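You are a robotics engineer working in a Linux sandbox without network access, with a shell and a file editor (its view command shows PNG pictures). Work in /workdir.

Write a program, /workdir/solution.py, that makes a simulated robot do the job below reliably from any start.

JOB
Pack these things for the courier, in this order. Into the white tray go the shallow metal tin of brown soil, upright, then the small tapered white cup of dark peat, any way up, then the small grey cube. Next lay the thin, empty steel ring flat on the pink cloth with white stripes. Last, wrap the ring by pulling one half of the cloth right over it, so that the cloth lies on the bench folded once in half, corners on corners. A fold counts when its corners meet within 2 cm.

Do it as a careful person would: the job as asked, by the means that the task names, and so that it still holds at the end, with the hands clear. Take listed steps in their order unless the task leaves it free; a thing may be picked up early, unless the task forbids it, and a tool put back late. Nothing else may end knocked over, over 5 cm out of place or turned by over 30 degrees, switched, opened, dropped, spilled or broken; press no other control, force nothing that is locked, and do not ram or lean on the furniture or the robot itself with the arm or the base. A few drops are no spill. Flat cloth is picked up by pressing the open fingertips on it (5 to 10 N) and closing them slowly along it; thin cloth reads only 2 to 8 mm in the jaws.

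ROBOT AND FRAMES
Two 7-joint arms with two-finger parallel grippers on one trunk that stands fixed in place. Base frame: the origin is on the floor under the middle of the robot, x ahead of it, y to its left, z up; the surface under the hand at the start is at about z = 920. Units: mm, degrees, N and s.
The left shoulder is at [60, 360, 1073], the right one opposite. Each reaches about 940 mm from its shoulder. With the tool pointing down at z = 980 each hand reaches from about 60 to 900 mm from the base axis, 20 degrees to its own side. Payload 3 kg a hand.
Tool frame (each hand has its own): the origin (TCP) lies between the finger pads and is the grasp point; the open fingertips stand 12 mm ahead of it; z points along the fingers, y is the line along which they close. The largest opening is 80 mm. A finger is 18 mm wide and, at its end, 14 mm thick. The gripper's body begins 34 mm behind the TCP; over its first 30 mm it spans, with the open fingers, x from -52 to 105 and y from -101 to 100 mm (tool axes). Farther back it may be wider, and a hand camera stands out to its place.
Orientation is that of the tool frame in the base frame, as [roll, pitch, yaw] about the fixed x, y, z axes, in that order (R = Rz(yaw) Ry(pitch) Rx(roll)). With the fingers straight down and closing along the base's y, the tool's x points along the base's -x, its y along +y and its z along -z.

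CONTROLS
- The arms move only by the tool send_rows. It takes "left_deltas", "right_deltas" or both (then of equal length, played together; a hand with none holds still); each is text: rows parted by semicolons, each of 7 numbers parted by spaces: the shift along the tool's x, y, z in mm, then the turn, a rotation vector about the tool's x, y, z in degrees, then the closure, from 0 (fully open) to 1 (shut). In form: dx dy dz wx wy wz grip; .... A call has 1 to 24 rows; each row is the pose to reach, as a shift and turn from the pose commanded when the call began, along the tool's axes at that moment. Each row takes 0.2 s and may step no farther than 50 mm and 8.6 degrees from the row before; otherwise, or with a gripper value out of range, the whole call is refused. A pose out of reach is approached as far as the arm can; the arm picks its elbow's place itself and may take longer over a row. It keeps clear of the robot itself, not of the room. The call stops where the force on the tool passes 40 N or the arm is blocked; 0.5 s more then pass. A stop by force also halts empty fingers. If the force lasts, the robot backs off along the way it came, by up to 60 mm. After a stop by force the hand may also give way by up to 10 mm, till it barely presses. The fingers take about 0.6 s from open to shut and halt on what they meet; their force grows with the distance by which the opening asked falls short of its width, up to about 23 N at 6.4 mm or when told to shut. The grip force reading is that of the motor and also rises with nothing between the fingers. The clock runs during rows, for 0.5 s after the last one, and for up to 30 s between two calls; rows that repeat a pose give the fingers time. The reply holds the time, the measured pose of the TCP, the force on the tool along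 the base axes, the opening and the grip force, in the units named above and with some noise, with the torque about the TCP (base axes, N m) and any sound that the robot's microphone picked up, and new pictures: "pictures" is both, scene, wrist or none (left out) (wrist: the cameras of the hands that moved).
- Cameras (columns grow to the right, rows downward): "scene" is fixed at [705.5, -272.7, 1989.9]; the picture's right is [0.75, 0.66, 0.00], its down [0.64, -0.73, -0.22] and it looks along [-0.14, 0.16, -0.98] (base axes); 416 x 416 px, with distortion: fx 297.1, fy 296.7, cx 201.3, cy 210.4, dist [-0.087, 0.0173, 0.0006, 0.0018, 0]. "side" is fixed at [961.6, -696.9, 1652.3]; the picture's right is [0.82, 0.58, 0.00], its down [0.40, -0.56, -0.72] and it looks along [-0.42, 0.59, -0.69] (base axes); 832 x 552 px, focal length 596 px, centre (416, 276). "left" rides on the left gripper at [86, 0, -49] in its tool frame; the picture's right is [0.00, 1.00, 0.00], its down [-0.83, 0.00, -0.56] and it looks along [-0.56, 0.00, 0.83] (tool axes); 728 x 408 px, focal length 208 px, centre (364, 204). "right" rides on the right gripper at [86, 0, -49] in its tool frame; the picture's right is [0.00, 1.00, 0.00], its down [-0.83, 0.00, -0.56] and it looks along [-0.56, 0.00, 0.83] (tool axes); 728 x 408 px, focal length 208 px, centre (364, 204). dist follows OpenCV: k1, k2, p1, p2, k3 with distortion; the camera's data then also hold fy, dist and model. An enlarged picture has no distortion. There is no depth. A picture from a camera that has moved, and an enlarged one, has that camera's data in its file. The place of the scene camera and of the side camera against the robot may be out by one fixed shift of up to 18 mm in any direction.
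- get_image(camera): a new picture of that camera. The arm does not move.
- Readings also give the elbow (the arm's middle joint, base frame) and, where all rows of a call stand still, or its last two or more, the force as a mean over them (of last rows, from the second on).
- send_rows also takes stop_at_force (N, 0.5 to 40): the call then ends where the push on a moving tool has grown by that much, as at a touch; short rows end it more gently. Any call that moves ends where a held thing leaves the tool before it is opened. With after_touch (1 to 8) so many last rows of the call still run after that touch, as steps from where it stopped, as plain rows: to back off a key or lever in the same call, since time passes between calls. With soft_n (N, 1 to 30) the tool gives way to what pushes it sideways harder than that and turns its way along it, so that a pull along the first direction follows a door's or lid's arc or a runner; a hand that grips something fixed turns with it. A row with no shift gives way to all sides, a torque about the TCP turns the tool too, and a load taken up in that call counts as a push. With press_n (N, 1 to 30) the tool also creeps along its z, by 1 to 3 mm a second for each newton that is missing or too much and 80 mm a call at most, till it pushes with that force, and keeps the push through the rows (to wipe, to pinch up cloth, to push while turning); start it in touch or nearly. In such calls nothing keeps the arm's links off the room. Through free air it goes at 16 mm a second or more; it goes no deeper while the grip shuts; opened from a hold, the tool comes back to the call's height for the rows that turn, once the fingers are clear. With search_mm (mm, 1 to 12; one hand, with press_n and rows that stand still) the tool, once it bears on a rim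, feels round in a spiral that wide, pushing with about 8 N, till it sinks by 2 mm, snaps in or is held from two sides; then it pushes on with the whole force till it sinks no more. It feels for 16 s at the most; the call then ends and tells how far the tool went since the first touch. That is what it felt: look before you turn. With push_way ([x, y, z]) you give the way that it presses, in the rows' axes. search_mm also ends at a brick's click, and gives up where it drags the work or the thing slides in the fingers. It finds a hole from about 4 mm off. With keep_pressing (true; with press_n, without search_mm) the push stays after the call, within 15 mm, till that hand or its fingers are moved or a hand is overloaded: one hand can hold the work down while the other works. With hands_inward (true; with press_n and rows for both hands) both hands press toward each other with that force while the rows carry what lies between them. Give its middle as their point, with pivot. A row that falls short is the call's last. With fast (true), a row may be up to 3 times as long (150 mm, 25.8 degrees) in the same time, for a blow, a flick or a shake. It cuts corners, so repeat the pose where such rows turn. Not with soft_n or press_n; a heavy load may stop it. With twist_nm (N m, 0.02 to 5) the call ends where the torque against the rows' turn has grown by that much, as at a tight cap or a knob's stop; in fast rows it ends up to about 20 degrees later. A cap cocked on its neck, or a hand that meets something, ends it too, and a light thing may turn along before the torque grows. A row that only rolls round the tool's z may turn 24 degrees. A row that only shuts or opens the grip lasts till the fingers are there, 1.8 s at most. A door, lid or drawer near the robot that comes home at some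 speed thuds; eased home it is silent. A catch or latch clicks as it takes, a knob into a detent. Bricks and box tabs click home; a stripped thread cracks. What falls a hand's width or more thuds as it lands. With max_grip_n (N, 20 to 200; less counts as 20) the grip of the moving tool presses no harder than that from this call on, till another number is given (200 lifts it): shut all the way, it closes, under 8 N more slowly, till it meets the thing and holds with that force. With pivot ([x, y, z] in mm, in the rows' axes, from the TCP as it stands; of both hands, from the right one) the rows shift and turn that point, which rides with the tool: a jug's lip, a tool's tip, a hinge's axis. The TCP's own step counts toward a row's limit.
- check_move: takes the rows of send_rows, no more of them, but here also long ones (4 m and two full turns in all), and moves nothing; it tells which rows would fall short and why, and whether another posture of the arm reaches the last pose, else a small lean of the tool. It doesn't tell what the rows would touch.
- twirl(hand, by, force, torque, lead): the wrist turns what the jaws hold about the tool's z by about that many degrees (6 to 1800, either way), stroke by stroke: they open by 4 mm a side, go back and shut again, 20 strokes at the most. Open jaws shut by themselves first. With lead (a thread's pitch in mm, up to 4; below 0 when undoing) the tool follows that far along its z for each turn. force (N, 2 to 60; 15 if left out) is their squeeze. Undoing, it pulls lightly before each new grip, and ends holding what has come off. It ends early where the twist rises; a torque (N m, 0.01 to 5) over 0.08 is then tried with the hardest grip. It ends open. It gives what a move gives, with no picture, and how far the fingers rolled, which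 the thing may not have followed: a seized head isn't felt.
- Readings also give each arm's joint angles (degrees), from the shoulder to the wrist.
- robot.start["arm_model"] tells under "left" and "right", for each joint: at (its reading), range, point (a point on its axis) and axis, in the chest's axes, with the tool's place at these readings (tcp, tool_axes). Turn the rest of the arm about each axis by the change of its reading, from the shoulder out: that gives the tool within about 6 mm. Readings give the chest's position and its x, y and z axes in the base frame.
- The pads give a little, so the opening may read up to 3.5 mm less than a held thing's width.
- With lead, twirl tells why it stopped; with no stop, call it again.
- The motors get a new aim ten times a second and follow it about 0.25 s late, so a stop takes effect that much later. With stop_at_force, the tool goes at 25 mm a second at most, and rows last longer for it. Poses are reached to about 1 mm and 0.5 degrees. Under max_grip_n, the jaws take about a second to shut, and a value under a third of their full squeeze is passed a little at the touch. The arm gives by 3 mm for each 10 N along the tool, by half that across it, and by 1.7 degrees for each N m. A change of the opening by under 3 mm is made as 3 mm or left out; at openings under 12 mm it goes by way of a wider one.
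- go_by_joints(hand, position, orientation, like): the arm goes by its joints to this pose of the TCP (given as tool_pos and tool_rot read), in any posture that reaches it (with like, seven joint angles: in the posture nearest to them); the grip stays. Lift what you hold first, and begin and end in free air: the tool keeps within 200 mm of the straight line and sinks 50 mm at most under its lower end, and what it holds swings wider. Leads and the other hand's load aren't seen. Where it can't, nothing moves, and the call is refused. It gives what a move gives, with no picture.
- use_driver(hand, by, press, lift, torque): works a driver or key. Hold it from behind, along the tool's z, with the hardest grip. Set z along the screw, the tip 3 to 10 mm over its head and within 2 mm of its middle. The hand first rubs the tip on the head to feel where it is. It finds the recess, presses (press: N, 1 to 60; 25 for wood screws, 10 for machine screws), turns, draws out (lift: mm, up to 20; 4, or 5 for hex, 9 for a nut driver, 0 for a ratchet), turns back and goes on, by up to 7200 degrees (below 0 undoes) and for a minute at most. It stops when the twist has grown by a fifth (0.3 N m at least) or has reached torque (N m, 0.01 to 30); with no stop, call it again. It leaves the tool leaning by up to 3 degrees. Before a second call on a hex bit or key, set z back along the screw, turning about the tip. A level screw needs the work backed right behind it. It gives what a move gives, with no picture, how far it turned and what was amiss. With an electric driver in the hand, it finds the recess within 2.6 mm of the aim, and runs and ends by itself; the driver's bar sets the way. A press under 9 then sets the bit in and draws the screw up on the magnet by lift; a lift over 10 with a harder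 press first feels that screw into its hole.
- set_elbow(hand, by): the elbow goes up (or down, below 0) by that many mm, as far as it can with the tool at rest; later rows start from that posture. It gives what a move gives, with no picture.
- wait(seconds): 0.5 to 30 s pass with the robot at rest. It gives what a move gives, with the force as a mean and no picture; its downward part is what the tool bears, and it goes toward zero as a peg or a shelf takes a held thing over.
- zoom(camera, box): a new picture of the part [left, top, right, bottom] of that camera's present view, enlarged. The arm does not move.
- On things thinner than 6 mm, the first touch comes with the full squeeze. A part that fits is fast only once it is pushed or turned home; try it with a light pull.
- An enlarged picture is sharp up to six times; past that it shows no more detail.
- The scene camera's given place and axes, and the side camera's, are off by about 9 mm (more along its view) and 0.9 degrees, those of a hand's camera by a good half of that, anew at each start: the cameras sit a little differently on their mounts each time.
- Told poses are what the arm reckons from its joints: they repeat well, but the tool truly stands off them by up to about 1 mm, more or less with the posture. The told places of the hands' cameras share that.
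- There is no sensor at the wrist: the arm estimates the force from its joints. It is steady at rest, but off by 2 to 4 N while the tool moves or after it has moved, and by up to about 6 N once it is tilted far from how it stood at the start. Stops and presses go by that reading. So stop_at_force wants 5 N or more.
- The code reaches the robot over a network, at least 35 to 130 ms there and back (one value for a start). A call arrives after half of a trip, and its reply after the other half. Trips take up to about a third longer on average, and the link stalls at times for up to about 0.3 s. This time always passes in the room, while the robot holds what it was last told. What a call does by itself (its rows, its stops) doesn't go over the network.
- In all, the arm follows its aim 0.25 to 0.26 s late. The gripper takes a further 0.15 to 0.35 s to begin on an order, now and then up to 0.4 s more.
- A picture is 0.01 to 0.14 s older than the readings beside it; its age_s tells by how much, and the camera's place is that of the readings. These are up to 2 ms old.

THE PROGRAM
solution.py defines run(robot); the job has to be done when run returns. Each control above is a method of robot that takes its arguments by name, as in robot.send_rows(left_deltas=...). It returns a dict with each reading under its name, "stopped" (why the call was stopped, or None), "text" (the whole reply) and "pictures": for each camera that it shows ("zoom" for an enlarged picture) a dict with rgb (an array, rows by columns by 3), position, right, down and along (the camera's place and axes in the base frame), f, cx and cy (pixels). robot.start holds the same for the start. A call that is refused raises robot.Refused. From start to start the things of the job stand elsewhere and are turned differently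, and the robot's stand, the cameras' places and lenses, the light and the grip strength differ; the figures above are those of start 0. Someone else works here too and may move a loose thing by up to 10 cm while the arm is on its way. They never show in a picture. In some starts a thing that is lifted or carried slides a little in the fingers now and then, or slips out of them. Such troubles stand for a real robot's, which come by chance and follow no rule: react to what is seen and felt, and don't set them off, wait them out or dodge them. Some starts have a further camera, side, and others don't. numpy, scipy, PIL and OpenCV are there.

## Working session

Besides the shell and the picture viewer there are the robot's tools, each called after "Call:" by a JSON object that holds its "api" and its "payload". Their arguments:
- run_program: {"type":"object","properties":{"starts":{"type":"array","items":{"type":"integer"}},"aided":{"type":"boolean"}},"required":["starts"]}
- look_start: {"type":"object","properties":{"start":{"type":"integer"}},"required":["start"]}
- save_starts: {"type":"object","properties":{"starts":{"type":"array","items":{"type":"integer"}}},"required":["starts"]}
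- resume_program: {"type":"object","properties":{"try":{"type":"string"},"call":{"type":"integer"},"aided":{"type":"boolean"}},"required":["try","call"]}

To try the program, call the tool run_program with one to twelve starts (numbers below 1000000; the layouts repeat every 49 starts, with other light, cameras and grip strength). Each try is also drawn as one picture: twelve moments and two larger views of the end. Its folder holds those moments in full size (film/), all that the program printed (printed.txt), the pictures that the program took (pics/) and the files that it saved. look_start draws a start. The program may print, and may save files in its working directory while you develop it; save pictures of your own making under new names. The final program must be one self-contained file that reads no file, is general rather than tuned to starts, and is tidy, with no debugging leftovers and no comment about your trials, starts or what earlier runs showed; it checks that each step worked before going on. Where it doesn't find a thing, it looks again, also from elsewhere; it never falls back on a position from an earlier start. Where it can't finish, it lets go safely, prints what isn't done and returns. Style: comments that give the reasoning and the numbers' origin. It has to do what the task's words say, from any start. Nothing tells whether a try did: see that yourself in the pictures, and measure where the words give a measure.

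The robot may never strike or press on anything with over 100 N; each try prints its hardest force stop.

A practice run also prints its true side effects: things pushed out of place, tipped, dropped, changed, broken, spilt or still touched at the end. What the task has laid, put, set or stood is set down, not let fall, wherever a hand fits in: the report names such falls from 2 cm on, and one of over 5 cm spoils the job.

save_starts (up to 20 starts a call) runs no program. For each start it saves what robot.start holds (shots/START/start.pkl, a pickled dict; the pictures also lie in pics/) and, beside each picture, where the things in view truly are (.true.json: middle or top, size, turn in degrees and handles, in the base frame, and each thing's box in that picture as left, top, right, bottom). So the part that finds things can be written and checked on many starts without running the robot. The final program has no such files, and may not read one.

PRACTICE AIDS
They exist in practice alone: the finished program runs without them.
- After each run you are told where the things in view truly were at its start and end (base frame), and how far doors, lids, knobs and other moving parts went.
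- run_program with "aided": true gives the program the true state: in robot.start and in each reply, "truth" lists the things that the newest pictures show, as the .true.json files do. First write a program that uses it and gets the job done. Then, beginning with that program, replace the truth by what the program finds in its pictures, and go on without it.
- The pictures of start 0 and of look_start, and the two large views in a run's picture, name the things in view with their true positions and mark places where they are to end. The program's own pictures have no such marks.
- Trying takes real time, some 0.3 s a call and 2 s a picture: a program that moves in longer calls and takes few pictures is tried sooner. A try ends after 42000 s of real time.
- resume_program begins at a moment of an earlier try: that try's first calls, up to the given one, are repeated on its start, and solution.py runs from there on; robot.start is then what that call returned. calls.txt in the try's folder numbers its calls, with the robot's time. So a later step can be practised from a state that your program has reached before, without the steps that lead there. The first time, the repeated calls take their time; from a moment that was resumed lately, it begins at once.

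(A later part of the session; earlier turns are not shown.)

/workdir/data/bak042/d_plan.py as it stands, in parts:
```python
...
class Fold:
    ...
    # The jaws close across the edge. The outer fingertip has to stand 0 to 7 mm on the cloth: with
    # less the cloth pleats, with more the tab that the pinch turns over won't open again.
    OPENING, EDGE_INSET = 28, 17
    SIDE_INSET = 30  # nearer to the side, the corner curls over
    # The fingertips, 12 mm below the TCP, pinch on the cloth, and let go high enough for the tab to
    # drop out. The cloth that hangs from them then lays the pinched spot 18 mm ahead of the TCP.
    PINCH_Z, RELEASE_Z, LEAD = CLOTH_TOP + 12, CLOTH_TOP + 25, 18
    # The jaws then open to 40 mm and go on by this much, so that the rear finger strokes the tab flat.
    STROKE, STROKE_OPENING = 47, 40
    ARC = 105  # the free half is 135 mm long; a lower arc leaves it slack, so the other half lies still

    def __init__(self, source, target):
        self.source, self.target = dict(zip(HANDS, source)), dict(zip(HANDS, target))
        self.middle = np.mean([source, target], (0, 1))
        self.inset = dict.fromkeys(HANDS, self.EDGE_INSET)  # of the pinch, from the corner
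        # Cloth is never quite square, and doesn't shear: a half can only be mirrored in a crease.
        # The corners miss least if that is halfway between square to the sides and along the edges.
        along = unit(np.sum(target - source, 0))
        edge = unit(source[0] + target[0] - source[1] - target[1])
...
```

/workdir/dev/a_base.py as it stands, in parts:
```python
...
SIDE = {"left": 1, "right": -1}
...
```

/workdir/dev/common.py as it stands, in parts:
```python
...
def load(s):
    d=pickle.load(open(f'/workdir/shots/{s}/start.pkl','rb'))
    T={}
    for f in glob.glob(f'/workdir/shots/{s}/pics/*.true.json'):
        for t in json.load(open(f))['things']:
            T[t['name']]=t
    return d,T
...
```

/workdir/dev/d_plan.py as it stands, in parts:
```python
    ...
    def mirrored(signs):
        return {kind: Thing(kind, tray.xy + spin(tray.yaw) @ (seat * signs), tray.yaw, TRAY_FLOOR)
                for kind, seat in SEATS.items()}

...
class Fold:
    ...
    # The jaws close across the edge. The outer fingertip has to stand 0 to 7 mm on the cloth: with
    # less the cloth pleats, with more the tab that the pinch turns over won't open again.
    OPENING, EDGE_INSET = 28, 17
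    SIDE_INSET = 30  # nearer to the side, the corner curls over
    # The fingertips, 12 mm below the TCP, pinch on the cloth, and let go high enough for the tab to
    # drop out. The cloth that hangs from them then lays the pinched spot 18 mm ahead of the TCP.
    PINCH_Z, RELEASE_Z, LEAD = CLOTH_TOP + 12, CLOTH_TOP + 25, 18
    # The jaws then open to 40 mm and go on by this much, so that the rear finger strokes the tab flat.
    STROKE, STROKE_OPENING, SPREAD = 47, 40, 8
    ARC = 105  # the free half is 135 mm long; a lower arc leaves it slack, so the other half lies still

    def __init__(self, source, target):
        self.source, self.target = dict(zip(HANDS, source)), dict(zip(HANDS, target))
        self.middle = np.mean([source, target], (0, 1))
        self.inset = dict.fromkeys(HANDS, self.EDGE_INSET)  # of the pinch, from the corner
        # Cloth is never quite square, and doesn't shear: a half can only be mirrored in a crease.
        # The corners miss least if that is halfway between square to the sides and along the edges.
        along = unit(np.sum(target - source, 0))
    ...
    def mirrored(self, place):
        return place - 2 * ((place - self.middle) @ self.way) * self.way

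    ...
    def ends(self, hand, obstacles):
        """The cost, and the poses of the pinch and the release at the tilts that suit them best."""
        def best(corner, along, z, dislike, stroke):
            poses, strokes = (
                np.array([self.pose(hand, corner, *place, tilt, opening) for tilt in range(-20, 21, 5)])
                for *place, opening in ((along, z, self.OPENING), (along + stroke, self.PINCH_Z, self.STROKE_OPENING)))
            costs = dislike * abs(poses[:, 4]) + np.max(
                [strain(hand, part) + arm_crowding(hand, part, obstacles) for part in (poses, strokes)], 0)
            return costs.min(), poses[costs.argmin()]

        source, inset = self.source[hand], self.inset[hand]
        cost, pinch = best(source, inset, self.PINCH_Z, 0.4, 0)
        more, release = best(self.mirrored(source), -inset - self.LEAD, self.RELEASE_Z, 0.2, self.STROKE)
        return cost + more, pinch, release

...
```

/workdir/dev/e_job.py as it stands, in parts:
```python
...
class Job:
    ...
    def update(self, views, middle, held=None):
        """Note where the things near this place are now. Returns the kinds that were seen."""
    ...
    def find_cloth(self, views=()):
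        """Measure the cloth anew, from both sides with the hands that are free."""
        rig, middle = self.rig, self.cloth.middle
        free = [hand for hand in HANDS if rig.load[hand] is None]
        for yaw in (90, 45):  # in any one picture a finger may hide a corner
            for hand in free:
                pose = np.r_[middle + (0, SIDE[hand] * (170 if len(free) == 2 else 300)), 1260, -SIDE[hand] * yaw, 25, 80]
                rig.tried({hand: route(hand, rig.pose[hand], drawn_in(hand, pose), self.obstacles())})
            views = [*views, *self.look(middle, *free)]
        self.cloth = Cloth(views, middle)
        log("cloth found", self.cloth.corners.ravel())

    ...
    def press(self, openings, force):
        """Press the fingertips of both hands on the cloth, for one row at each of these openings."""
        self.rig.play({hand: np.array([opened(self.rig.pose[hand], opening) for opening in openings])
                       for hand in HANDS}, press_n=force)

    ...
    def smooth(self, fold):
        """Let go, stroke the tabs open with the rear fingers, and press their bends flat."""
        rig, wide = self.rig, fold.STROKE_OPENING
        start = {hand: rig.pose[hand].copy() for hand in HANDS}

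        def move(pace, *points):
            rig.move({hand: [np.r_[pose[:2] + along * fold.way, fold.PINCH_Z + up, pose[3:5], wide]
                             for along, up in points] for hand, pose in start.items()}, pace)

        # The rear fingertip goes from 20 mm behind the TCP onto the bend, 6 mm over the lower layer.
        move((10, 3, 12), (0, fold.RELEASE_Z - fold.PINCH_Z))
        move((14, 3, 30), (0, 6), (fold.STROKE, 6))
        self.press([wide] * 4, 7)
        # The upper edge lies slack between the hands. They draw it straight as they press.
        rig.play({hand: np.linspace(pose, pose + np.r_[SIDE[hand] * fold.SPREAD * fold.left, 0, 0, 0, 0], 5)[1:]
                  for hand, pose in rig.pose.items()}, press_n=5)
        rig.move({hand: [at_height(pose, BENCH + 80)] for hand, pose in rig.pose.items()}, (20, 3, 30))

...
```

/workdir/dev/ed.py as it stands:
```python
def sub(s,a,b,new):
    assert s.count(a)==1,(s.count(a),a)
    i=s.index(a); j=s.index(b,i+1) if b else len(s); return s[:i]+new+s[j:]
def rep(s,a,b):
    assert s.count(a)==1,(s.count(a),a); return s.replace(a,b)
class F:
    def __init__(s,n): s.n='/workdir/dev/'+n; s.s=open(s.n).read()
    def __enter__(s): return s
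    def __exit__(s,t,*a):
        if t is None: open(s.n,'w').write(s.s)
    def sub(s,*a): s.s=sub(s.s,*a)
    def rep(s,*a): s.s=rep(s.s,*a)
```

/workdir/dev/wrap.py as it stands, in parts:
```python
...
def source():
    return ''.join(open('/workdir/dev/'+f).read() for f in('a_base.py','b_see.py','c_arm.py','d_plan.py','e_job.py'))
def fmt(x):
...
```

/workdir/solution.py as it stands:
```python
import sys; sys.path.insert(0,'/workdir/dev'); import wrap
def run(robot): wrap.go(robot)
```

```bash
cd /workdir/dev; PYTHONPATH=. python - <<'EOF'
from ed import F
with F('d_plan.py') as f:
    f.rep('''    STROKE, STROKE_OPENING, SPREAD = 47, 40, 8
''','''    STROKE, STROKE_OPENING = 47, 40
    SPREAD = 8  # arched over the ring, the upper half draws each of its corners in by about this much
''')
    f.rep('''        def best(corner, along, z, dislike, stroke):
            poses, strokes = (
                np.array([self.pose(hand, corner, *place, tilt, opening) for tilt in range(-20, 21, 5)])
                for *place, opening in ((along, z, self.OPENING), (along + stroke, self.PINCH_Z, self.STROKE_OPENING)))
''','''        def best(corner, along, z, dislike, stroke):
            poses, strokes = (
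                np.array([self.pose(hand, *place, tilt, opening) for tilt in range(-20, 21, 5)])
                for *place, opening in ((corner, along, z, self.OPENING),
                                        (corner + stroke, along, self.PINCH_Z, self.STROKE_OPENING)))
''')
    f.rep('''        more, release = best(self.mirrored(source), -inset - self.LEAD, self.RELEASE_Z, 0.2, self.STROKE)
''','''        stroke = self.STROKE * self.way + self.SPREAD * SIDE[hand] * self.left
        more, release = best(self.mirrored(source), -inset - self.LEAD, self.RELEASE_Z, 0.2, stroke)
''')
with F('e_job.py') as f:
    f.rep('''        for yaw in (90, 45):  # in any one picture a finger may hide a corner
            for hand in free:
                pose = np.r_[middle + (0, SIDE[hand] * (170 if len(free) == 2 else 300)), 1260, -SIDE[hand] * yaw, 25, 80]
''','''        aside = 170 if len(free) == 2 else 300  # clear of a hand that holds the ring over the cloth
        for yaw in (90, 45):  # in any one picture a finger may hide a corner
            for hand in free:
                pose = np.r_[middle + (0, SIDE[hand] * aside), 1260, -SIDE[hand] * yaw, 25, 80]
''')
    f.rep('''        """Let go, stroke the tabs open with the rear fingers, and press their bends flat."""
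''','''        """Let go, stroke the tabs open with the rear fingers, press their bends flat and draw the edge straight."""
''')
    f.rep('''        # The upper edge lies slack between the hands. They draw it straight as they press.
''','''        # The lower layer is taut between the hands, so only the slack upper one goes along with them.
''')
EOF
python wrap.py; cat x_fault.py; cat faults.json; cat ../data/fault_solution.py; cat wrap.py
```

```text
frozen
"""Whole job with one injected fault (faults.json: start -> fault), to try the recovery paths."""
import os, json, numpy as np
def entry(robot,G):
    globals().update({k:v for k,v in G.items() if not k.startswith('__')})
    s=os.getcwd().split('start')[-1]; fault=json.load(open('/workdir/dev/faults.json')).get(s,['none']); log('FAULT',fault); state={'on':True}
    put,swing,press=Job.put,Job.swing,Job.press
    def bad_put(job,hand,kind,grip):
        rig=job.rig
        if state['on'] and kind.name==fault[1]:
            state['on']=False
            tray=job.things[TRAY]; P,N=tray.outline(); P=P+tray.xy; q=abs((P-tray.xy)@spin(tray.yaw))
            ok=np.all([t.beside(P)>60 for k,t in job.things.items() if k not in(TRAY,kind)],0)&(job.fixed[2].gap(np.c_[P,np.full(len(P),925)])>70)&(q.min(1)<45)
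            i=np.where(ok,norm(P-grip[:2]),1e9).argmin()
            pose=opened(np.r_[P[i]+fault[2]*heading(N[i])+grip[:2]-job.things[kind].xy,grip[2]+CARRY,grip[3:]],0)
            rig.move({hand:route(hand,rig.pose[hand],pose,job.obstacles(kind),0,rig.load[hand],job.ground)},STEADY)
            rig.jaws(hand,80); robot.wait(seconds=0.5); job.rise(hand,kind); rig.jaws(hand,0)
            raise Trouble('injected drop')
        put(job,hand,kind,grip)
    def bad_swing(job,fold,ends,first,last):
        if state['on'] and first<=fault[2]<=last:
            state['on']=False
            if fault[2]>first: swing(job,fold,ends,first,fault[2])
            job.rig.play({h:opened(job.rig.pose[h],20)[None] for h in fault[1]}); job.rig.play({h:opened(job.rig.pose[h],0)[None] for h in fault[1]})
            first=fault[2]
        swing(job,fold,ends,first,last)
    if fault[0]=='drop':
        Job.put=bad_put; pack=Job.pack; Job.lay_ring=Job.wrap_ring=Job.check_tray=lambda j:None
        order=['tin','cup','cube']; Job.pack=lambda j,k: pack(j,k) if order.index(k.name)<=order.index(fault[1]) else None
    if fault[0]=='cloth':
        Job.swing=bad_swing; Job.pack=Job.check_tray=lambda *a:None
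    run(robot)
{"57": ["drop", "tin", -10], "59": ["drop", "tin", -5], "63": ["drop", "tin", 5], "66": ["drop", "tin", 9], "67": ["drop", "tin", 14], "69": ["drop", "tin", -15], "74": ["drop", "tin", 19], "78": ["drop", "tin", 1], "2": ["drop", "cup", 12], "5": ["drop", "cup", 8], "80": ["drop", "cup", -6], "82": ["drop", "cup", 4], "54": ["drop", "tin", 3], "55": ["drop", "tin", 7], "56": ["drop", "tin", -3], "60": ["drop", "tin", 12], "68": ["drop", "tin", 17], "71": ["drop", "tin", -8]}import sys; sys.path.insert(0,'/workdir/dev'); import wrap, x_fault
def run(robot): wrap.go(robot, x_fault.entry)
"""Dev wrapper: runs the concatenated parts, logs to log.txt and records the replies."""
import contextlib, pickle, time, traceback, numpy as np, gzip
def source():
    return ''.join(open('/workdir/dev/'+f).read() for f in('a_base.py','b_see.py','c_arm.py','d_plan.py','e_job.py'))
def fmt(x):
    if isinstance(x,(float,np.floating)): return '%.2f'%x
    return str(x)
def log(*a): print(*map(fmt,a),flush=True)
class Rec:
    def __init__(s,robot,replay=None):
        s.old=pickle.load(open(replay[0],'rb'))[:replay[1]+1] if replay else []
        s.robot=robot; s.start=s.old[0][2] if replay else robot.start; s.Refused=robot.Refused; s.calls=[('start',{},dict(s.start))]; s.truth={}; s.t(s.start)
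    def t(s,r):
        for t in r.get('truth',[]):
            if 'centre' not in t: continue
            o=s.truth.get(t['name']); c=np.array(t.get('own_corners',t['centre'])).ravel()
            if o is None or abs(o-c).max()>2.5:
                if o is not None or t['name'] in('wet soil tin','peat crucible','test mortar cube','specimen ring','sample tray','dish cloth'):
                    log('      TRUTH',t['name'],c,*(['yaw %s tilt %s'%(t.get('yaw'),t.get('tilt'))] if 'yaw' in t else []))
                s.truth[t['name']]=c
    def __getattr__(s,name):
        def call(**k):
            if len(s.calls)<len(s.old):
                assert s.old[len(s.calls)][0]==name,(len(s.calls),name,s.old[len(s.calls)][0]); r=s.old[len(s.calls)][2]
            else:
                if len(s.calls)==len(s.old): log('=== LIVE')
                r=getattr(s.robot,name)(**k)
            s.calls.append((name,k,dict(r))); n=len(s.calls)-1
            if name=='send_rows':
                extra=[l for l in r['text'].split('\n') if not l.startswith(('left_','right_','chest','clock')) and 'allow a turn' not in l]
                H=[h for h in('left','right') if h+'_deltas' in k]
                log('    #%d t%.1f'%(n,r['clock']),'rows',k[H[0]+'_deltas'].count(';')+1,*['%s %s F%s w%.1f g%.0f'%(h[0],np.array(r[h+'_tool_pos']),np.array(r[h+'_force']).round(0),r[h+'_grip_width'],r[h+'_grasp_force']) for h in H],(r['stopped'] or '')[:70],*[e for e in extra if e!=r['stopped']])
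            elif name=='check_move': log('    #%d check'%n,r['text'])
            s.t(r)
            return r
        return call
def go(robot,entry='run',replay=None):
    np.set_printoptions(precision=1,suppress=True,linewidth=220)
    with open('log.txt','w') as f, contextlib.redirect_stdout(f):
        src=open('/workdir/dev/frozen.txt').read(); G={'log':log,'__name__':'__main__','VARIANT':int(__import__('os').getcwd().split('start')[-1].split('/')[0])%2 if 'start' in __import__('os').getcwd() else 0}; log('VARIANT',G['VARIANT']); exec(compile(src,'sol','exec'),G); open('sol.txt','w').write(src)
        rec=Rec(robot,replay); t=time.time(); end='ok'
        try: (G[entry] if isinstance(entry,str) else lambda r:entry(r,G))(rec)
        except Exception as e: traceback.print_exc(file=f); end=repr(e)
        log('wall',time.time()-t,'cpu',time.process_time())
        pickle.dump(rec.calls,open('calls.pkl','wb'))
    print(end,*[l for l in open('log.txt') if l.startswith(('Trying','Not done','Done'))])
if __name__=='__main__': compile(source(),'x','exec'); open('/workdir/dev/frozen.txt','w').write(source()); print('frozen')
```

```bash
cd /workdir/dev; python - <<'EOF'
import json
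F=json.load(open('faults.json'))
F.update({"84":["cloth",["left"],20],"60":["cloth",["right"],20],"61":["cloth",["left"],60],"65":["cloth",["left","right"],50],"52":["cloth",["left"],130],"57":["cloth",["right"],160],"58":["cloth",["left","right"],120],"2":["drop","cube",5],"5":["drop","cube",-8]})
json.dump(F,open('faults.json','w'))
EOF
cp ../data/fault_solution.py ../solution.py
```

```text
(no output)
```

Call:
{"api": "run_program", "payload": {"starts": [84,60,61,65,52,57,58,66,54,69,2,5], "aided": true}}

```text
start 84: the program ran to its end; ended at 74 s after 51 calls; force stops 0; side effects: none; picture: runs/044_start84/film.png
truly, at the start (base frame, mm): wet soil tin middle [624.0, 247.0, 934.0], turned 125.0 degrees; sample tray middle [731.0, 112.0, 935.0], turned -143.0 degrees; peat crucible middle [561.0, 177.0, 940.0], turned 179.0 degrees; test mortar cube middle [724.0, 321.0, 945.0], turned 85.0 degrees; specimen ring middle [713.0, -243.0, 930.0], turned -10.0 degrees; dish cloth middle [523.0, -58.0, 921.0], its own corners [[525.0, 164.0, 921.0], [310.0, -48.0, 921.0], [519.0, -269.0, 921.0], [734.0, -57.0, 921.0]], 100% lying open; island right side top [636.0, -71.0, 920.0], turned -135.0 degrees; rubber stamp middle [820.0, -354.0, 959.0], turned -45.0 degrees
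truly, at the end (base frame, mm): wet soil tin middle [624.0, 247.0, 934.0], turned 125.0 degrees; sample tray middle [731.0, 112.0, 935.0], turned -143.0 degrees; peat crucible middle [561.0, 177.0, 940.0], turned 179.0 degrees; test mortar cube middle [724.0, 321.0, 945.0], turned 85.0 degrees; specimen ring middle [501.0, -28.0, 931.0], turned -11.0 degrees; dish cloth middle [475.0, -8.0, 925.0], its own corners [[534.0, 155.0, 921.0], [318.0, -57.0, 921.0], [318.0, -56.0, 928.0], [535.0, 147.0, 924.0]], 51% lying open; island right side top [636.0, -71.0, 920.0], turned -135.0 degrees; rubber bung middle [887.0, 52.0, 934.0], turned -135.0 degrees
truly, parts that move: core cabinet left drawer slides from 0 (shut) to 360 (open) mm: 0 at the start, 0 to 0 on the way, 0 at the end; core cabinet right drawer slides from 0 (shut) to 360 (open) mm: 0 at the start, 0 to 0 on the way, 0 at the end
ok Done: finding the things.
 Done: the tin into the tray.
 Done: the cup into the tray.
 Done: the cube into the tray.
 Done: the ring onto the cloth.
 Done: the fold over the ring.
 Done: the last look at the tray.

start 60: the program ran to its end; ended at 73 s after 51 calls; force stops 0; side effects: none; picture: runs/044_start60/film.png
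truly, at the start (base frame, mm): wet soil tin middle [756.0, 366.0, 934.0], turned 118.0 degrees; sample tray middle [817.0, 63.0, 935.0], turned 135.0 degrees; peat crucible middle [583.0, 92.0, 940.0], turned -159.0 degrees; test mortar cube middle [713.0, 268.0, 945.0], turned 0.0 degrees; specimen ring middle [836.0, -189.0, 930.0], turned -169.0 degrees; dish cloth middle [523.0, -129.0, 921.0], its own corners [[525.0, 94.0, 921.0], [310.0, -119.0, 921.0], [519.0, -339.0, 921.0], [734.0, -127.0, 921.0]], 100% lying open; island right side top [636.0, -141.0, 920.0], turned -135.0 degrees
truly, at the end (base frame, mm): wet soil tin middle [756.0, 366.0, 934.0], turned 118.0 degrees; sample tray middle [817.0, 63.0, 935.0], turned 135.0 degrees; peat crucible middle [583.0, 92.0, 940.0], turned -159.0 degrees; test mortar cube middle [713.0, 268.0, 945.0], turned 0.0 degrees; specimen ring middle [498.0, -149.0, 931.0], turned -167.0 degrees; dish cloth middle [475.0, -172.0, 925.0], its own corners [[314.0, -105.0, 928.0], [319.0, -112.0, 921.0], [528.0, -331.0, 921.0], [513.0, -325.0, 926.0]], 51% lying open; island right side top [636.0, -141.0, 920.0], turned -135.0 degrees; rubber stamp middle [820.0, -424.0, 959.0], turned -45.0 degrees
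ok Done: finding the things.
 Done: the tin into the tray.
 Done: the cup into the tray.
 Done: the cube into the tray.
 Done: the ring onto the cloth.
 Done: the fold over the ring.
 Done: the last look at the tray.

start 61: the program ran to its end; ended at 95 s after 74 calls; force stops 0; side effects: none; picture: runs/044_start61/film.png
truly, at the start (base frame, mm): wet soil tin middle [581.0, 191.0, 934.0], turned 154.0 degrees; sample tray middle [760.0, 75.0, 935.0], turned 135.0 degrees; peat crucible middle [496.0, 105.0, 940.0], turned 100.0 degrees; test mortar cube middle [662.0, 325.0, 945.0], turned -38.0 degrees; specimen ring middle [545.0, -333.0, 930.0], turned -16.0 degrees; dish cloth middle [452.0, -129.0, 921.0], its own corners [[455.0, 94.0, 921.0], [239.0, -119.0, 921.0], [448.0, -339.0, 921.0], [664.0, -127.0, 921.0]], 100% lying open; island right side top [566.0, -141.0, 920.0], turned -135.0 degrees; rubber stamp middle [750.0, -424.0, 959.0], turned -45.0 degrees; red clay sample bag middle [920.0, -170.0, 929.0]; rubber bung middle [851.0, -16.0, 934.0], turned -135.0 degrees; index card middle [820.0, -551.0, 921.0], turned -45.0 degrees
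truly, at the end (base frame, mm): wet soil tin middle [581.0, 191.0, 934.0], turned 154.0 degrees; sample tray middle [760.0, 75.0, 935.0], turned 135.0 degrees; peat crucible middle [496.0, 105.0, 940.0], turned 100.0 degrees; test mortar cube middle [662.0, 325.0, 945.0], turned -38.0 degrees; specimen ring middle [431.0, -102.0, 931.0], turned -18.0 degrees; dish cloth middle [404.0, -80.0, 925.0], its own corners [[464.0, 83.0, 921.0], [249.0, -128.0, 921.0], [247.0, -124.0, 925.0], [461.0, 31.0, 945.0]], 50% lying open; island right side top [566.0, -141.0, 920.0], turned -135.0 degrees; rubber bung middle [851.0, -16.0, 934.0], turned -135.0 degrees
truly, parts that move: core cabinet left drawer slides from 0 (shut) to 360 (open) mm: 0 at the start, 0 to 0 on the way, 0 at the end; core cabinet right drawer slides from 0 (shut) to 360 (open) mm: 0 at the start, 0 to 0 on the way, 0 at the end
ok Done: finding the things.
 Done: the tin into the tray.
 Done: the cup into the tray.
 Done: the cube into the tray.
 Done: the ring onto the cloth.
 Trying again: a hand lost the cloth.
 Done: the fold over the ring.
 Done: the last look at the tray.

start 65: the program ran to its end; ended at 115 s after 74 calls; force stops 0; side effects: none; picture: runs/044_start65/film.png
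truly, at the start (base frame, mm): wet soil tin middle [704.0, 205.0, 934.0], turned 40.0 degrees; sample tray middle [715.0, 12.0, 935.0], turned -47.0 degrees; peat crucible middle [579.0, 120.0, 940.0], turned 12.0 degrees; test mortar cube middle [705.0, 374.0, 945.0], turned -64.0 degrees; specimen ring middle [677.0, -226.0, 930.0], turned -21.0 degrees; dish cloth middle [452.0, -129.0, 921.0], its own corners [[455.0, 94.0, 921.0], [239.0, -119.0, 921.0], [448.0, -339.0, 921.0], [664.0, -127.0, 921.0]], 100% lying open; island right side top [566.0, -141.0, 920.0], turned -135.0 degrees; rubber stamp middle [750.0, -424.0, 959.0], turned -45.0 degrees
truly, at the end (base frame, mm): wet soil tin middle [704.0, 205.0, 934.0], turned 40.0 degrees; sample tray middle [715.0, 12.0, 935.0], turned -47.0 degrees; peat crucible middle [579.0, 120.0, 940.0], turned 12.0 degrees; test mortar cube middle [705.0, 374.0, 945.0], turned -64.0 degrees; specimen ring middle [429.0, -96.0, 931.0], turned -25.0 degrees; dish cloth middle [408.0, -76.0, 925.0], its own corners [[477.0, 75.0, 921.0], [254.0, -130.0, 921.0], [265.0, -127.0, 927.0], [499.0, 50.0, 932.0]], 46% lying open; island right side top [566.0, -141.0, 920.0], turned -135.0 degrees; rubber bung middle [872.0, -37.0, 934.0], turned -135.0 degrees
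truly, parts that move: core cabinet left drawer slides from 0 (shut) to 360 (open) mm: 0 at the start, 0 to 0 on the way, 0 at the end; core cabinet right drawer slides from 0 (shut) to 360 (open) mm: 0 at the start, 0 to 0 on the way, 0 at the end
ok Done: finding the things.
 Done: the tin into the tray.
 Done: the cup into the tray.
 Done: the cube into the tray.
 Done: the ring onto the cloth.
 Trying again: a hand lost the cloth.
 Not done: the fold over the ring; the last look at the tray. Reason: the cloth's corners on the right miss each other by 26 mm.

start 52: the program ran to its end; ended at 133 s after 105 calls; force stops 0; side effects: none; picture: runs/044_start52/film.png
truly, at the start (base frame, mm): wet soil tin middle [355.0, 73.0, 934.0], turned 78.0 degrees; sample tray middle [579.0, 181.0, 935.0], turned -177.0 degrees; peat crucible middle [333.0, 209.0, 940.0], turned 0.0 degrees; test mortar cube middle [488.0, 39.0, 945.0], turned -164.0 degrees; specimen ring middle [711.0, -220.0, 930.0], turned -102.0 degrees; dish cloth middle [511.0, -171.0, 921.0], its own corners [[355.0, -12.0, 921.0], [353.0, -315.0, 921.0], [657.0, -323.0, 921.0], [659.0, -21.0, 921.0]], 100% lying open; island right side top [600.0, -100.0, 920.0], turned -90.0 degrees; rubber bung middle [740.0, 190.0, 934.0], turned -90.0 degrees
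truly, at the end (base frame, mm): wet soil tin middle [355.0, 73.0, 934.0], turned 78.0 degrees; sample tray middle [579.0, 181.0, 935.0], turned -177.0 degrees; peat crucible middle [333.0, 209.0, 940.0], turned 0.0 degrees; test mortar cube middle [488.0, 39.0, 945.0], turned -164.0 degrees; specimen ring middle [581.0, -166.0, 931.0], turned -111.0 degrees; dish cloth middle [601.0, -169.0, 931.0], its own corners [[662.0, -62.0, 927.0], [646.0, -337.0, 928.0], [601.0, -292.0, 921.0], [610.0, -9.0, 921.0]], 39% lying open; island right side top [600.0, -100.0, 920.0], turned -90.0 degrees; rubber bung middle [740.0, 190.0, 934.0], turned -90.0 degrees; red clay sample bag middle [870.0, 130.0, 929.0]; rubber stamp middle [930.0, -170.0, 959.0], turned 0.0 degrees
truly, parts that move: core cabinet left drawer slides from 0 (shut) to 360 (open) mm: 0 at the start, 0 to 0 on the way, 0 at the end; core cabinet right drawer slides from 0 (shut) to 360 (open) mm: 0 at the start, 0 to 0 on the way, 0 at the end
ok Done: finding the things.
 Done: the tin into the tray.
 Done: the cup into the tray.
 Done: the cube into the tray.
 Done: the ring onto the cloth.
 Trying again: a hand lost the cloth.
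 Not done: the fold over the ring; the last look at the tray. Reason: the fold is not to be seen on the left.

start 57: the program ran to its end; ended at 201 s after 174 calls; force stops 0; side effects: none; picture: runs/044_start57/film.png
truly, at the start (base frame, mm): wet soil tin middle [427.0, 231.0, 934.0], turned 33.0 degrees; sample tray middle [604.0, 269.0, 935.0], turned 176.0 degrees; peat crucible middle [442.0, 126.0, 940.0], turned -147.0 degrees; test mortar cube middle [399.0, 320.0, 945.0], turned -71.0 degrees; specimen ring middle [762.0, 41.0, 930.0], turned -120.0 degrees; dish cloth middle [561.0, -71.0, 921.0], its own corners [[405.0, 88.0, 921.0], [403.0, -215.0, 921.0], [707.0, -223.0, 921.0], [709.0, 79.0, 921.0]], 100% lying open; island right side top [650.0, 0.0, 920.0], turned -90.0 degrees; rubber bung middle [740.0, 264.0, 934.0], turned -90.0 degrees
truly, at the end (base frame, mm): wet soil tin middle [427.0, 231.0, 934.0], turned 33.0 degrees; sample tray middle [604.0, 269.0, 935.0], turned 176.0 degrees; peat crucible middle [442.0, 126.0, 940.0], turned -147.0 degrees; test mortar cube middle [399.0, 320.0, 945.0], turned -71.0 degrees; specimen ring middle [454.0, -85.0, 931.0], turned -134.0 degrees; dish cloth middle [453.0, -67.0, 927.0], its own corners [[465.0, 59.0, 921.0], [460.0, -223.0, 921.0], [309.0, -145.0, 911.0], [432.0, 108.0, 941.0]], 58% lying open; island right side top [650.0, 0.0, 920.0], turned -90.0 degrees; rubber bung middle [740.0, 264.0, 934.0], turned -90.0 degrees
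truly, parts that move: core cabinet right drawer slides from 0 (shut) to 360 (open) mm: 0 at the start, 0 to 0 on the way, 0 at the end; core cabinet left drawer slides from 0 (shut) to 360 (open) mm: 0 at the start, 0 to 0 on the way, 0 at the end
ok Done: finding the things.
 Done: the tin into the tray.
 Done: the cup into the tray.
 Done: the cube into the tray.
 Done: the ring onto the cloth.
 Trying again: a hand lost the cloth.
 Trying again: a hand lost the cloth.
 Trying again: a hand lost the cloth.
 Not done: the fold over the ring; the last look at the tray. Reason: the fold is not to be seen on the left.

start 58: the program ran to its end; ended at 118 s after 98 calls; force stops 0; side effects: none; picture: runs/044_start58/film.png
truly, at the start (base frame, mm): wet soil tin middle [386.0, 245.0, 934.0], turned 63.0 degrees; sample tray middle [632.0, 190.0, 935.0], turned 171.0 degrees; peat crucible middle [381.0, 94.0, 940.0], turned -166.0 degrees; test mortar cube middle [486.0, 290.0, 945.0], turned -90.0 degrees; specimen ring middle [873.0, -73.0, 930.0], turned 34.0 degrees; dish cloth middle [561.0, -121.0, 921.0], its own corners [[405.0, 38.0, 921.0], [403.0, -265.0, 921.0], [707.0, -273.0, 921.0], [709.0, 29.0, 921.0]], 100% lying open; island right side top [650.0, -50.0, 920.0], turned -90.0 degrees; rubber bung middle [789.0, 240.0, 934.0], turned -90.0 degrees; rubber stamp middle [980.0, -120.0, 959.0], turned 0.0 degrees
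truly, at the end (base frame, mm): wet soil tin middle [386.0, 245.0, 934.0], turned 63.0 degrees; sample tray middle [632.0, 190.0, 935.0], turned 171.0 degrees; peat crucible middle [381.0, 94.0, 940.0], turned -166.0 degrees; test mortar cube middle [486.0, 290.0, 945.0], turned -90.0 degrees; specimen ring middle [526.0, -117.0, 931.0], turned 33.0 degrees; dish cloth middle [506.0, -121.0, 926.0], its own corners [[418.0, 40.0, 921.0], [412.0, -263.0, 921.0], [450.0, -261.0, 941.0], [538.0, 12.0, 924.0]], 52% lying open; island right side top [650.0, -50.0, 920.0], turned -90.0 degrees; rubber stamp middle [980.0, -120.0, 959.0], turned 0.0 degrees
truly, parts that move: core cabinet left drawer slides from 0 (shut) to 360 (open) mm: 0 at the start, 0 to 0 on the way, 0 at the end; core cabinet right drawer slides from 0 (shut) to 360 (open) mm: 0 at the start, 0 to 0 on the way, 0 at the end
ok Done: finding the things.
 Done: the tin into the tray.
 Done: the cup into the tray.
 Done: the cube into the tray.
 Done: the ring onto the cloth.
 Trying again: a hand lost the cloth.
 Not done: the fold over the ring; the last look at the tray. Reason: the ring is not to be seen.

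start 66: the program ran to its end; ended at 106 s after 64 calls; force stops 3, the hardest at 40 N; side effects: oven tin tipped; oven tin on the floor; picture: runs/044_start66/film.png
truly, at the start (base frame, mm): wet soil tin middle [333.0, 207.0, 934.0], turned 46.0 degrees; sample tray middle [570.0, 180.0, 935.0], turned -90.0 degrees; peat crucible middle [420.0, 98.0, 940.0], turned -136.0 degrees; test mortar cube middle [320.0, 101.0, 945.0], turned -54.0 degrees; specimen ring middle [816.0, -229.0, 930.0], turned 143.0 degrees; dish cloth middle [511.0, -121.0, 921.0], its own corners [[355.0, 37.0, 921.0], [353.0, -265.0, 921.0], [657.0, -274.0, 921.0], [659.0, 29.0, 921.0]], 100% lying open; island right side top [600.0, -50.0, 920.0], turned -90.0 degrees; rubber bung middle [730.0, 240.0, 934.0], turned -90.0 degrees; rubber stamp middle [930.0, -120.0, 959.0], turned 0.0 degrees; red clay sample bag middle [870.0, 180.0, 929.0]
truly, at the end (base frame, mm): wet soil tin middle [742.0, 184.0, 14.0], turned 48.0 degrees; sample tray middle [570.0, 180.0, 935.0], turned -90.0 degrees; peat crucible middle [420.0, 98.0, 940.0], turned -136.0 degrees; test mortar cube middle [320.0, 101.0, 945.0], turned -54.0 degrees; specimen ring middle [816.0, -229.0, 930.0], turned 143.0 degrees; dish cloth middle [511.0, -121.0, 921.0], its own corners [[355.0, 37.0, 921.0], [353.0, -265.0, 921.0], [657.0, -274.0, 921.0], [659.0, 29.0, 921.0]], 100% lying open; island right side top [600.0, -50.0, 920.0], turned -90.0 degrees; rubber bung middle [730.0, 240.0, 934.0], turned -90.0 degrees; red clay sample bag middle [870.0, 180.0, 929.0]
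ok Done: finding the things.
 Trying again: injected drop.
 Not done: the tin into the tray; the cup into the tray; the cube into the tray; the ring onto the cloth; the fold over the ring; the last look at the tray. Reason: the arms keep meeting something that isn't seen.

start 54: the program ran to its end; ended at 126 s after 81 calls; force stops 0; side effects: none; picture: runs/044_start54/film.png
truly, at the start (base frame, mm): wet soil tin middle [435.0, 191.0, 934.0], turned 81.0 degrees; sample tray middle [605.0, 225.0, 935.0], turned -177.0 degrees; peat crucible middle [359.0, 47.0, 940.0], turned 7.0 degrees; test mortar cube middle [424.0, 267.0, 945.0], turned -11.0 degrees; specimen ring middle [767.0, 125.0, 930.0], turned -51.0 degrees; dish cloth middle [561.0, -121.0, 921.0], its own corners [[405.0, 37.0, 921.0], [403.0, -265.0, 921.0], [707.0, -274.0, 921.0], [709.0, 29.0, 921.0]], 100% lying open; island right side top [650.0, -50.0, 920.0], turned -90.0 degrees; rubber bung middle [783.0, 240.0, 934.0], turned -90.0 degrees; rubber stamp middle [980.0, -120.0, 959.0], turned 0.0 degrees
truly, at the end (base frame, mm): wet soil tin middle [594.0, 190.0, 938.0], turned -43.0 degrees; sample tray middle [605.0, 225.0, 935.0], turned -177.0 degrees; peat crucible middle [359.0, 47.0, 940.0], turned 7.0 degrees; test mortar cube middle [463.0, 279.0, 945.0], turned -9.0 degrees; specimen ring middle [767.0, 125.0, 930.0], turned -51.0 degrees; dish cloth middle [561.0, -121.0, 921.0], its own corners [[405.0, 37.0, 921.0], [403.0, -265.0, 921.0], [707.0, -274.0, 921.0], [709.0, 29.0, 921.0]], 100% lying open; island right side top [650.0, -50.0, 920.0], turned -90.0 degrees; rubber bung middle [783.0, 240.0, 934.0], turned -90.0 degrees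; red clay sample bag middle [920.0, 180.0, 929.0]
ok Done: finding the things.
 Trying again: injected drop.
 Done: the tin into the tray.
 Done: the cup into the tray.
 Done: the cube into the tray.
 Done: the ring onto the cloth.
 Done: the fold over the ring.
 Done: the last look at the tray.

start 69: the program ran to its end; ended at 120 s after 71 calls; force stops 0; side effects: none; picture: runs/044_start69/film.png
truly, at the start (base frame, mm): wet soil tin middle [488.0, 199.0, 934.0], turned -92.0 degrees; sample tray middle [631.0, 180.0, 935.0], turned -90.0 degrees; peat crucible middle [399.0, 93.0, 940.0], turned 32.0 degrees; test mortar cube middle [390.0, 209.0, 945.0], turned -73.0 degrees; specimen ring middle [872.0, -90.0, 930.0], turned -153.0 degrees; dish cloth middle [561.0, -121.0, 921.0], its own corners [[405.0, 37.0, 921.0], [403.0, -265.0, 921.0], [707.0, -274.0, 921.0], [709.0, 29.0, 921.0]], 100% lying open; island right side top [650.0, -50.0, 920.0], turned -90.0 degrees
truly, at the end (base frame, mm): wet soil tin middle [596.0, 168.0, 938.0], turned -108.0 degrees; sample tray middle [631.0, 180.0, 935.0], turned -90.0 degrees; peat crucible middle [399.0, 93.0, 940.0], turned 32.0 degrees; test mortar cube middle [390.0, 209.0, 945.0], turned -73.0 degrees; specimen ring middle [872.0, -90.0, 930.0], turned -153.0 degrees; dish cloth middle [561.0, -121.0, 921.0], its own corners [[405.0, 37.0, 921.0], [403.0, -265.0, 921.0], [707.0, -274.0, 921.0], [709.0, 29.0, 921.0]], 100% lying open; island right side top [650.0, -50.0, 920.0], turned -90.0 degrees; rubber bung middle [791.0, 240.0, 934.0], turned -90.0 degrees; red clay sample bag middle [920.0, 180.0, 929.0]
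ok Done: finding the things.
 Trying again: injected drop.
 Done: the tin into the tray.
 Done: the cup into the tray.
 Done: the cube into the tray.
 Done: the ring onto the cloth.
 Done: the fold over the ring.
 Done: the last look at the tray.

start 2: the program ran to its end; ended at 130 s after 85 calls; force stops 0; side effects: test mortar tipped; picture: runs/044_start2/film.png
truly, at the start (base frame, mm): wet soil tin middle [383.0, 345.0, 934.0], turned -64.0 degrees; sample tray middle [600.0, 225.0, 935.0], turned 91.0 degrees; peat crucible middle [445.0, 141.0, 940.0], turned -140.0 degrees; test mortar cube middle [394.0, 232.0, 945.0], turned 12.0 degrees; specimen ring middle [849.0, -76.0, 930.0], turned -35.0 degrees; dish cloth middle [561.0, -71.0, 921.0], its own corners [[405.0, 87.0, 921.0], [403.0, -215.0, 921.0], [707.0, -224.0, 921.0], [709.0, 79.0, 921.0]], 100% lying open; island right side top [650.0, 0.0, 920.0], turned -90.0 degrees; rubber bung middle [777.0, 290.0, 934.0], turned -90.0 degrees; rubber stamp middle [980.0, -70.0, 959.0], turned 0.0 degrees
truly, at the end (base frame, mm): wet soil tin middle [564.0, 220.0, 938.0], turned -109.0 degrees; sample tray middle [600.0, 225.0, 935.0], turned 91.0 degrees; peat crucible middle [629.0, 200.0, 944.0], turned -140.0 degrees; test mortar cube middle [619.0, 273.0, 949.0], turned -2.0 degrees; specimen ring middle [849.0, -76.0, 930.0], turned -35.0 degrees; dish cloth middle [561.0, -71.0, 921.0], its own corners [[406.0, 88.0, 921.0], [403.0, -215.0, 921.0], [707.0, -224.0, 921.0], [709.0, 79.0, 921.0]], 100% lying open; island right side top [650.0, 0.0, 920.0], turned -90.0 degrees; rubber bung middle [777.0, 290.0, 934.0], turned -90.0 degrees; red clay sample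 bag middle [920.0, 230.0, 929.0]
ok Done: finding the things.
 Done: the tin into the tray.
 Done: the cup into the tray.
 Trying again: injected drop.
 Done: the cube into the tray.
 Done: the ring onto the cloth.
 Done: the fold over the ring.
 Done: the last look at the tray.

start 5: the program ran to its end; ended at 105 s after 68 calls; force stops 0; side effects: test mortar tipped; picture: runs/044_start5/film.png
truly, at the start (base frame, mm): wet soil tin middle [435.0, 191.0, 934.0], turned 81.0 degrees; sample tray middle [605.0, 225.0, 935.0], turned -177.0 degrees; peat crucible middle [359.0, 47.0, 940.0], turned 7.0 degrees; test mortar cube middle [424.0, 267.0, 945.0], turned -11.0 degrees; specimen ring middle [767.0, 125.0, 930.0], turned -51.0 degrees; dish cloth middle [561.0, -121.0, 921.0], its own corners [[405.0, 37.0, 921.0], [403.0, -265.0, 921.0], [707.0, -274.0, 921.0], [709.0, 29.0, 921.0]], 100% lying open; island right side top [650.0, -50.0, 920.0], turned -90.0 degrees; rubber bung middle [783.0, 240.0, 934.0], turned -90.0 degrees
truly, at the end (base frame, mm): wet soil tin middle [594.0, 190.0, 938.0], turned 97.0 degrees; sample tray middle [605.0, 225.0, 935.0], turned -177.0 degrees; peat crucible middle [579.0, 256.0, 944.0], turned -7.0 degrees; test mortar cube middle [646.0, 255.0, 949.0], turned 43.0 degrees; specimen ring middle [767.0, 125.0, 930.0], turned -51.0 degrees; dish cloth middle [561.0, -121.0, 921.0], its own corners [[405.0, 37.0, 921.0], [403.0, -265.0, 921.0], [707.0, -274.0, 921.0], [709.0, 29.0, 921.0]], 100% lying open; island right side top [650.0, -50.0, 920.0], turned -90.0 degrees; rubber bung middle [783.0, 240.0, 934.0], turned -90.0 degrees; red clay sample bag middle [920.0, 180.0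, 929.0]
truly, parts that move: core cabinet left drawer slides from 0 (shut) to 360 (open) mm: 0 at the start, 0 to 0 on the way, 0 at the end
ok Done: finding the things.
 Done: the tin into the tray.
 Done: the cup into the tray.
 Trying again: injected drop.
 Done: the cube into the tray.
 Done: the ring onto the cloth.
 Done: the fold over the ring.
 Done: the last look at the tray.
```

```bash
cd /workdir/dev; python rep.py 044 > /tmp/r.txt 2>&1; sed -n '/injected/,$p' ../runs/044_start66/log.txt | grep -v -E 'update (cube|cup|ring|tray)|File|^    [a-z]|check every' | cut -c1-190 | head -60
```

```text
Trying again: injected drop.
    #23 t35.2 rows 1 l [ 474.9  207.2 1003.4] F[ 1. -1. -2.] w0.0 g22 
    #24 t36.6 rows 1 l [ 474.9  207.2 1003.3] F[ 1. -1. -2.] w76.1 g0 
    #25 t37.4 rows 1 l [ 474.9  207.2 1003.4] F[ 1. -1. -2.] w76.1 g0 
    #27 t39.6 rows 8 l [ 474.8  207.8 1150.3] F[ 0. -2.  0.] w80.1 g0 
  search tin True 0 [452.9 292.2] 99.00 0.39
    #31 t45.5 rows 8 l [ 475.4  207.  1149.2] F[-0. -1.  0.] w80.1 g0 
  search tin True 0 [624.9 252.2] 87.00 0.28
    #35 t52.0 rows 8 l [ 449.7  300.  1149.5] F[ 0. -1.  1.] w80.1 g0 
  search tin True 0 [625. 252.] 87.00 0.28
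    #39 t59.7 rows 10 l [ 450.1   -0.1 1150.1] F[ 0. -0.  0.] w80.1 g0 
  search tin True 0 [509. 114.] -3.00 0.31
    #43 t68.3 rows 14 l [ 329.9  481.1 1218.6] F[ 1. -2. -2.] w80.1 g0 r [ 450.3 -300.2 1149.7] F[-0. -1.  0.] w80.1 g0 
  search tin True 0 [ 324. -293.] 81.00 0.21
    #47 t74.8 rows 11 l [ 657.5  306.3 1151.1] F[-2. -2.  1.] w80.1 g0 r [ 330.3 -480.5 1220.7] F[-0.  1. -0.] w80.1 g0 
  search tin True 0 [719. 394.] 3.00 0.44
    #51 t83.1 rows 12 l [ 592.9   82.  1149.9] F[-1. -1.  1.] w80.1 g0 
  search tin True 0 [594.  99.] 90.00 0.39
    #55 t92.0 rows 14 l [ 328.9  479.8 1221.2] F[ 2. -1. -0.] w80.1 g0 r [ 657.7 -307.6 1149.1] F[-1.  1.  1.] w80.1 g0 
  search tin True 0 [ 630. -227.] 93.00 0.21
The tin shows only faintly.
    #59 t100.1 rows 15 l [ 718.9  392.9 1060.3] F[-2. -2.  2.] w79.9 g0 r [ 330.8 -481.6 1221.1] F[ 1. -0.  1.] w80.1 g0 stopped in row 15 (left hand): the force on the tool passed its limit
    #61 t102.4 rows 9 l [ 719.2  393.7 1060.1] F[-2. -2.  5.] w79.9 g0 stopped in row 9 (left hand): the force on the tool passed its limit a stops so far: 2, the hardest at 40 N
    #63 t104.7 rows 9 l [ 719.3  393.8 1060.2] F[-0. -1.  4.] w79.9 g0 stopped in row 9 (left hand): the force on the tool passed its limit a stops so far: 3, the hardest at 40 N
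Traceback (most recent call last):
Halt: the arms keep meeting something that isn't seen

Not done: the tin into the tray; the cup into the tray; the cube into the tray; the ring onto the cloth; the fold over the ring; the last look at the tray. Reason: the arms keep meeting some
    #64 t105.7 rows 2 l [ 719.8  394.2 1089.6] F[ 1. -1. -2.] w80.1 g0  stops so far: 3, the hardest at 40 N
wall 494.61 cpu 48.72
```

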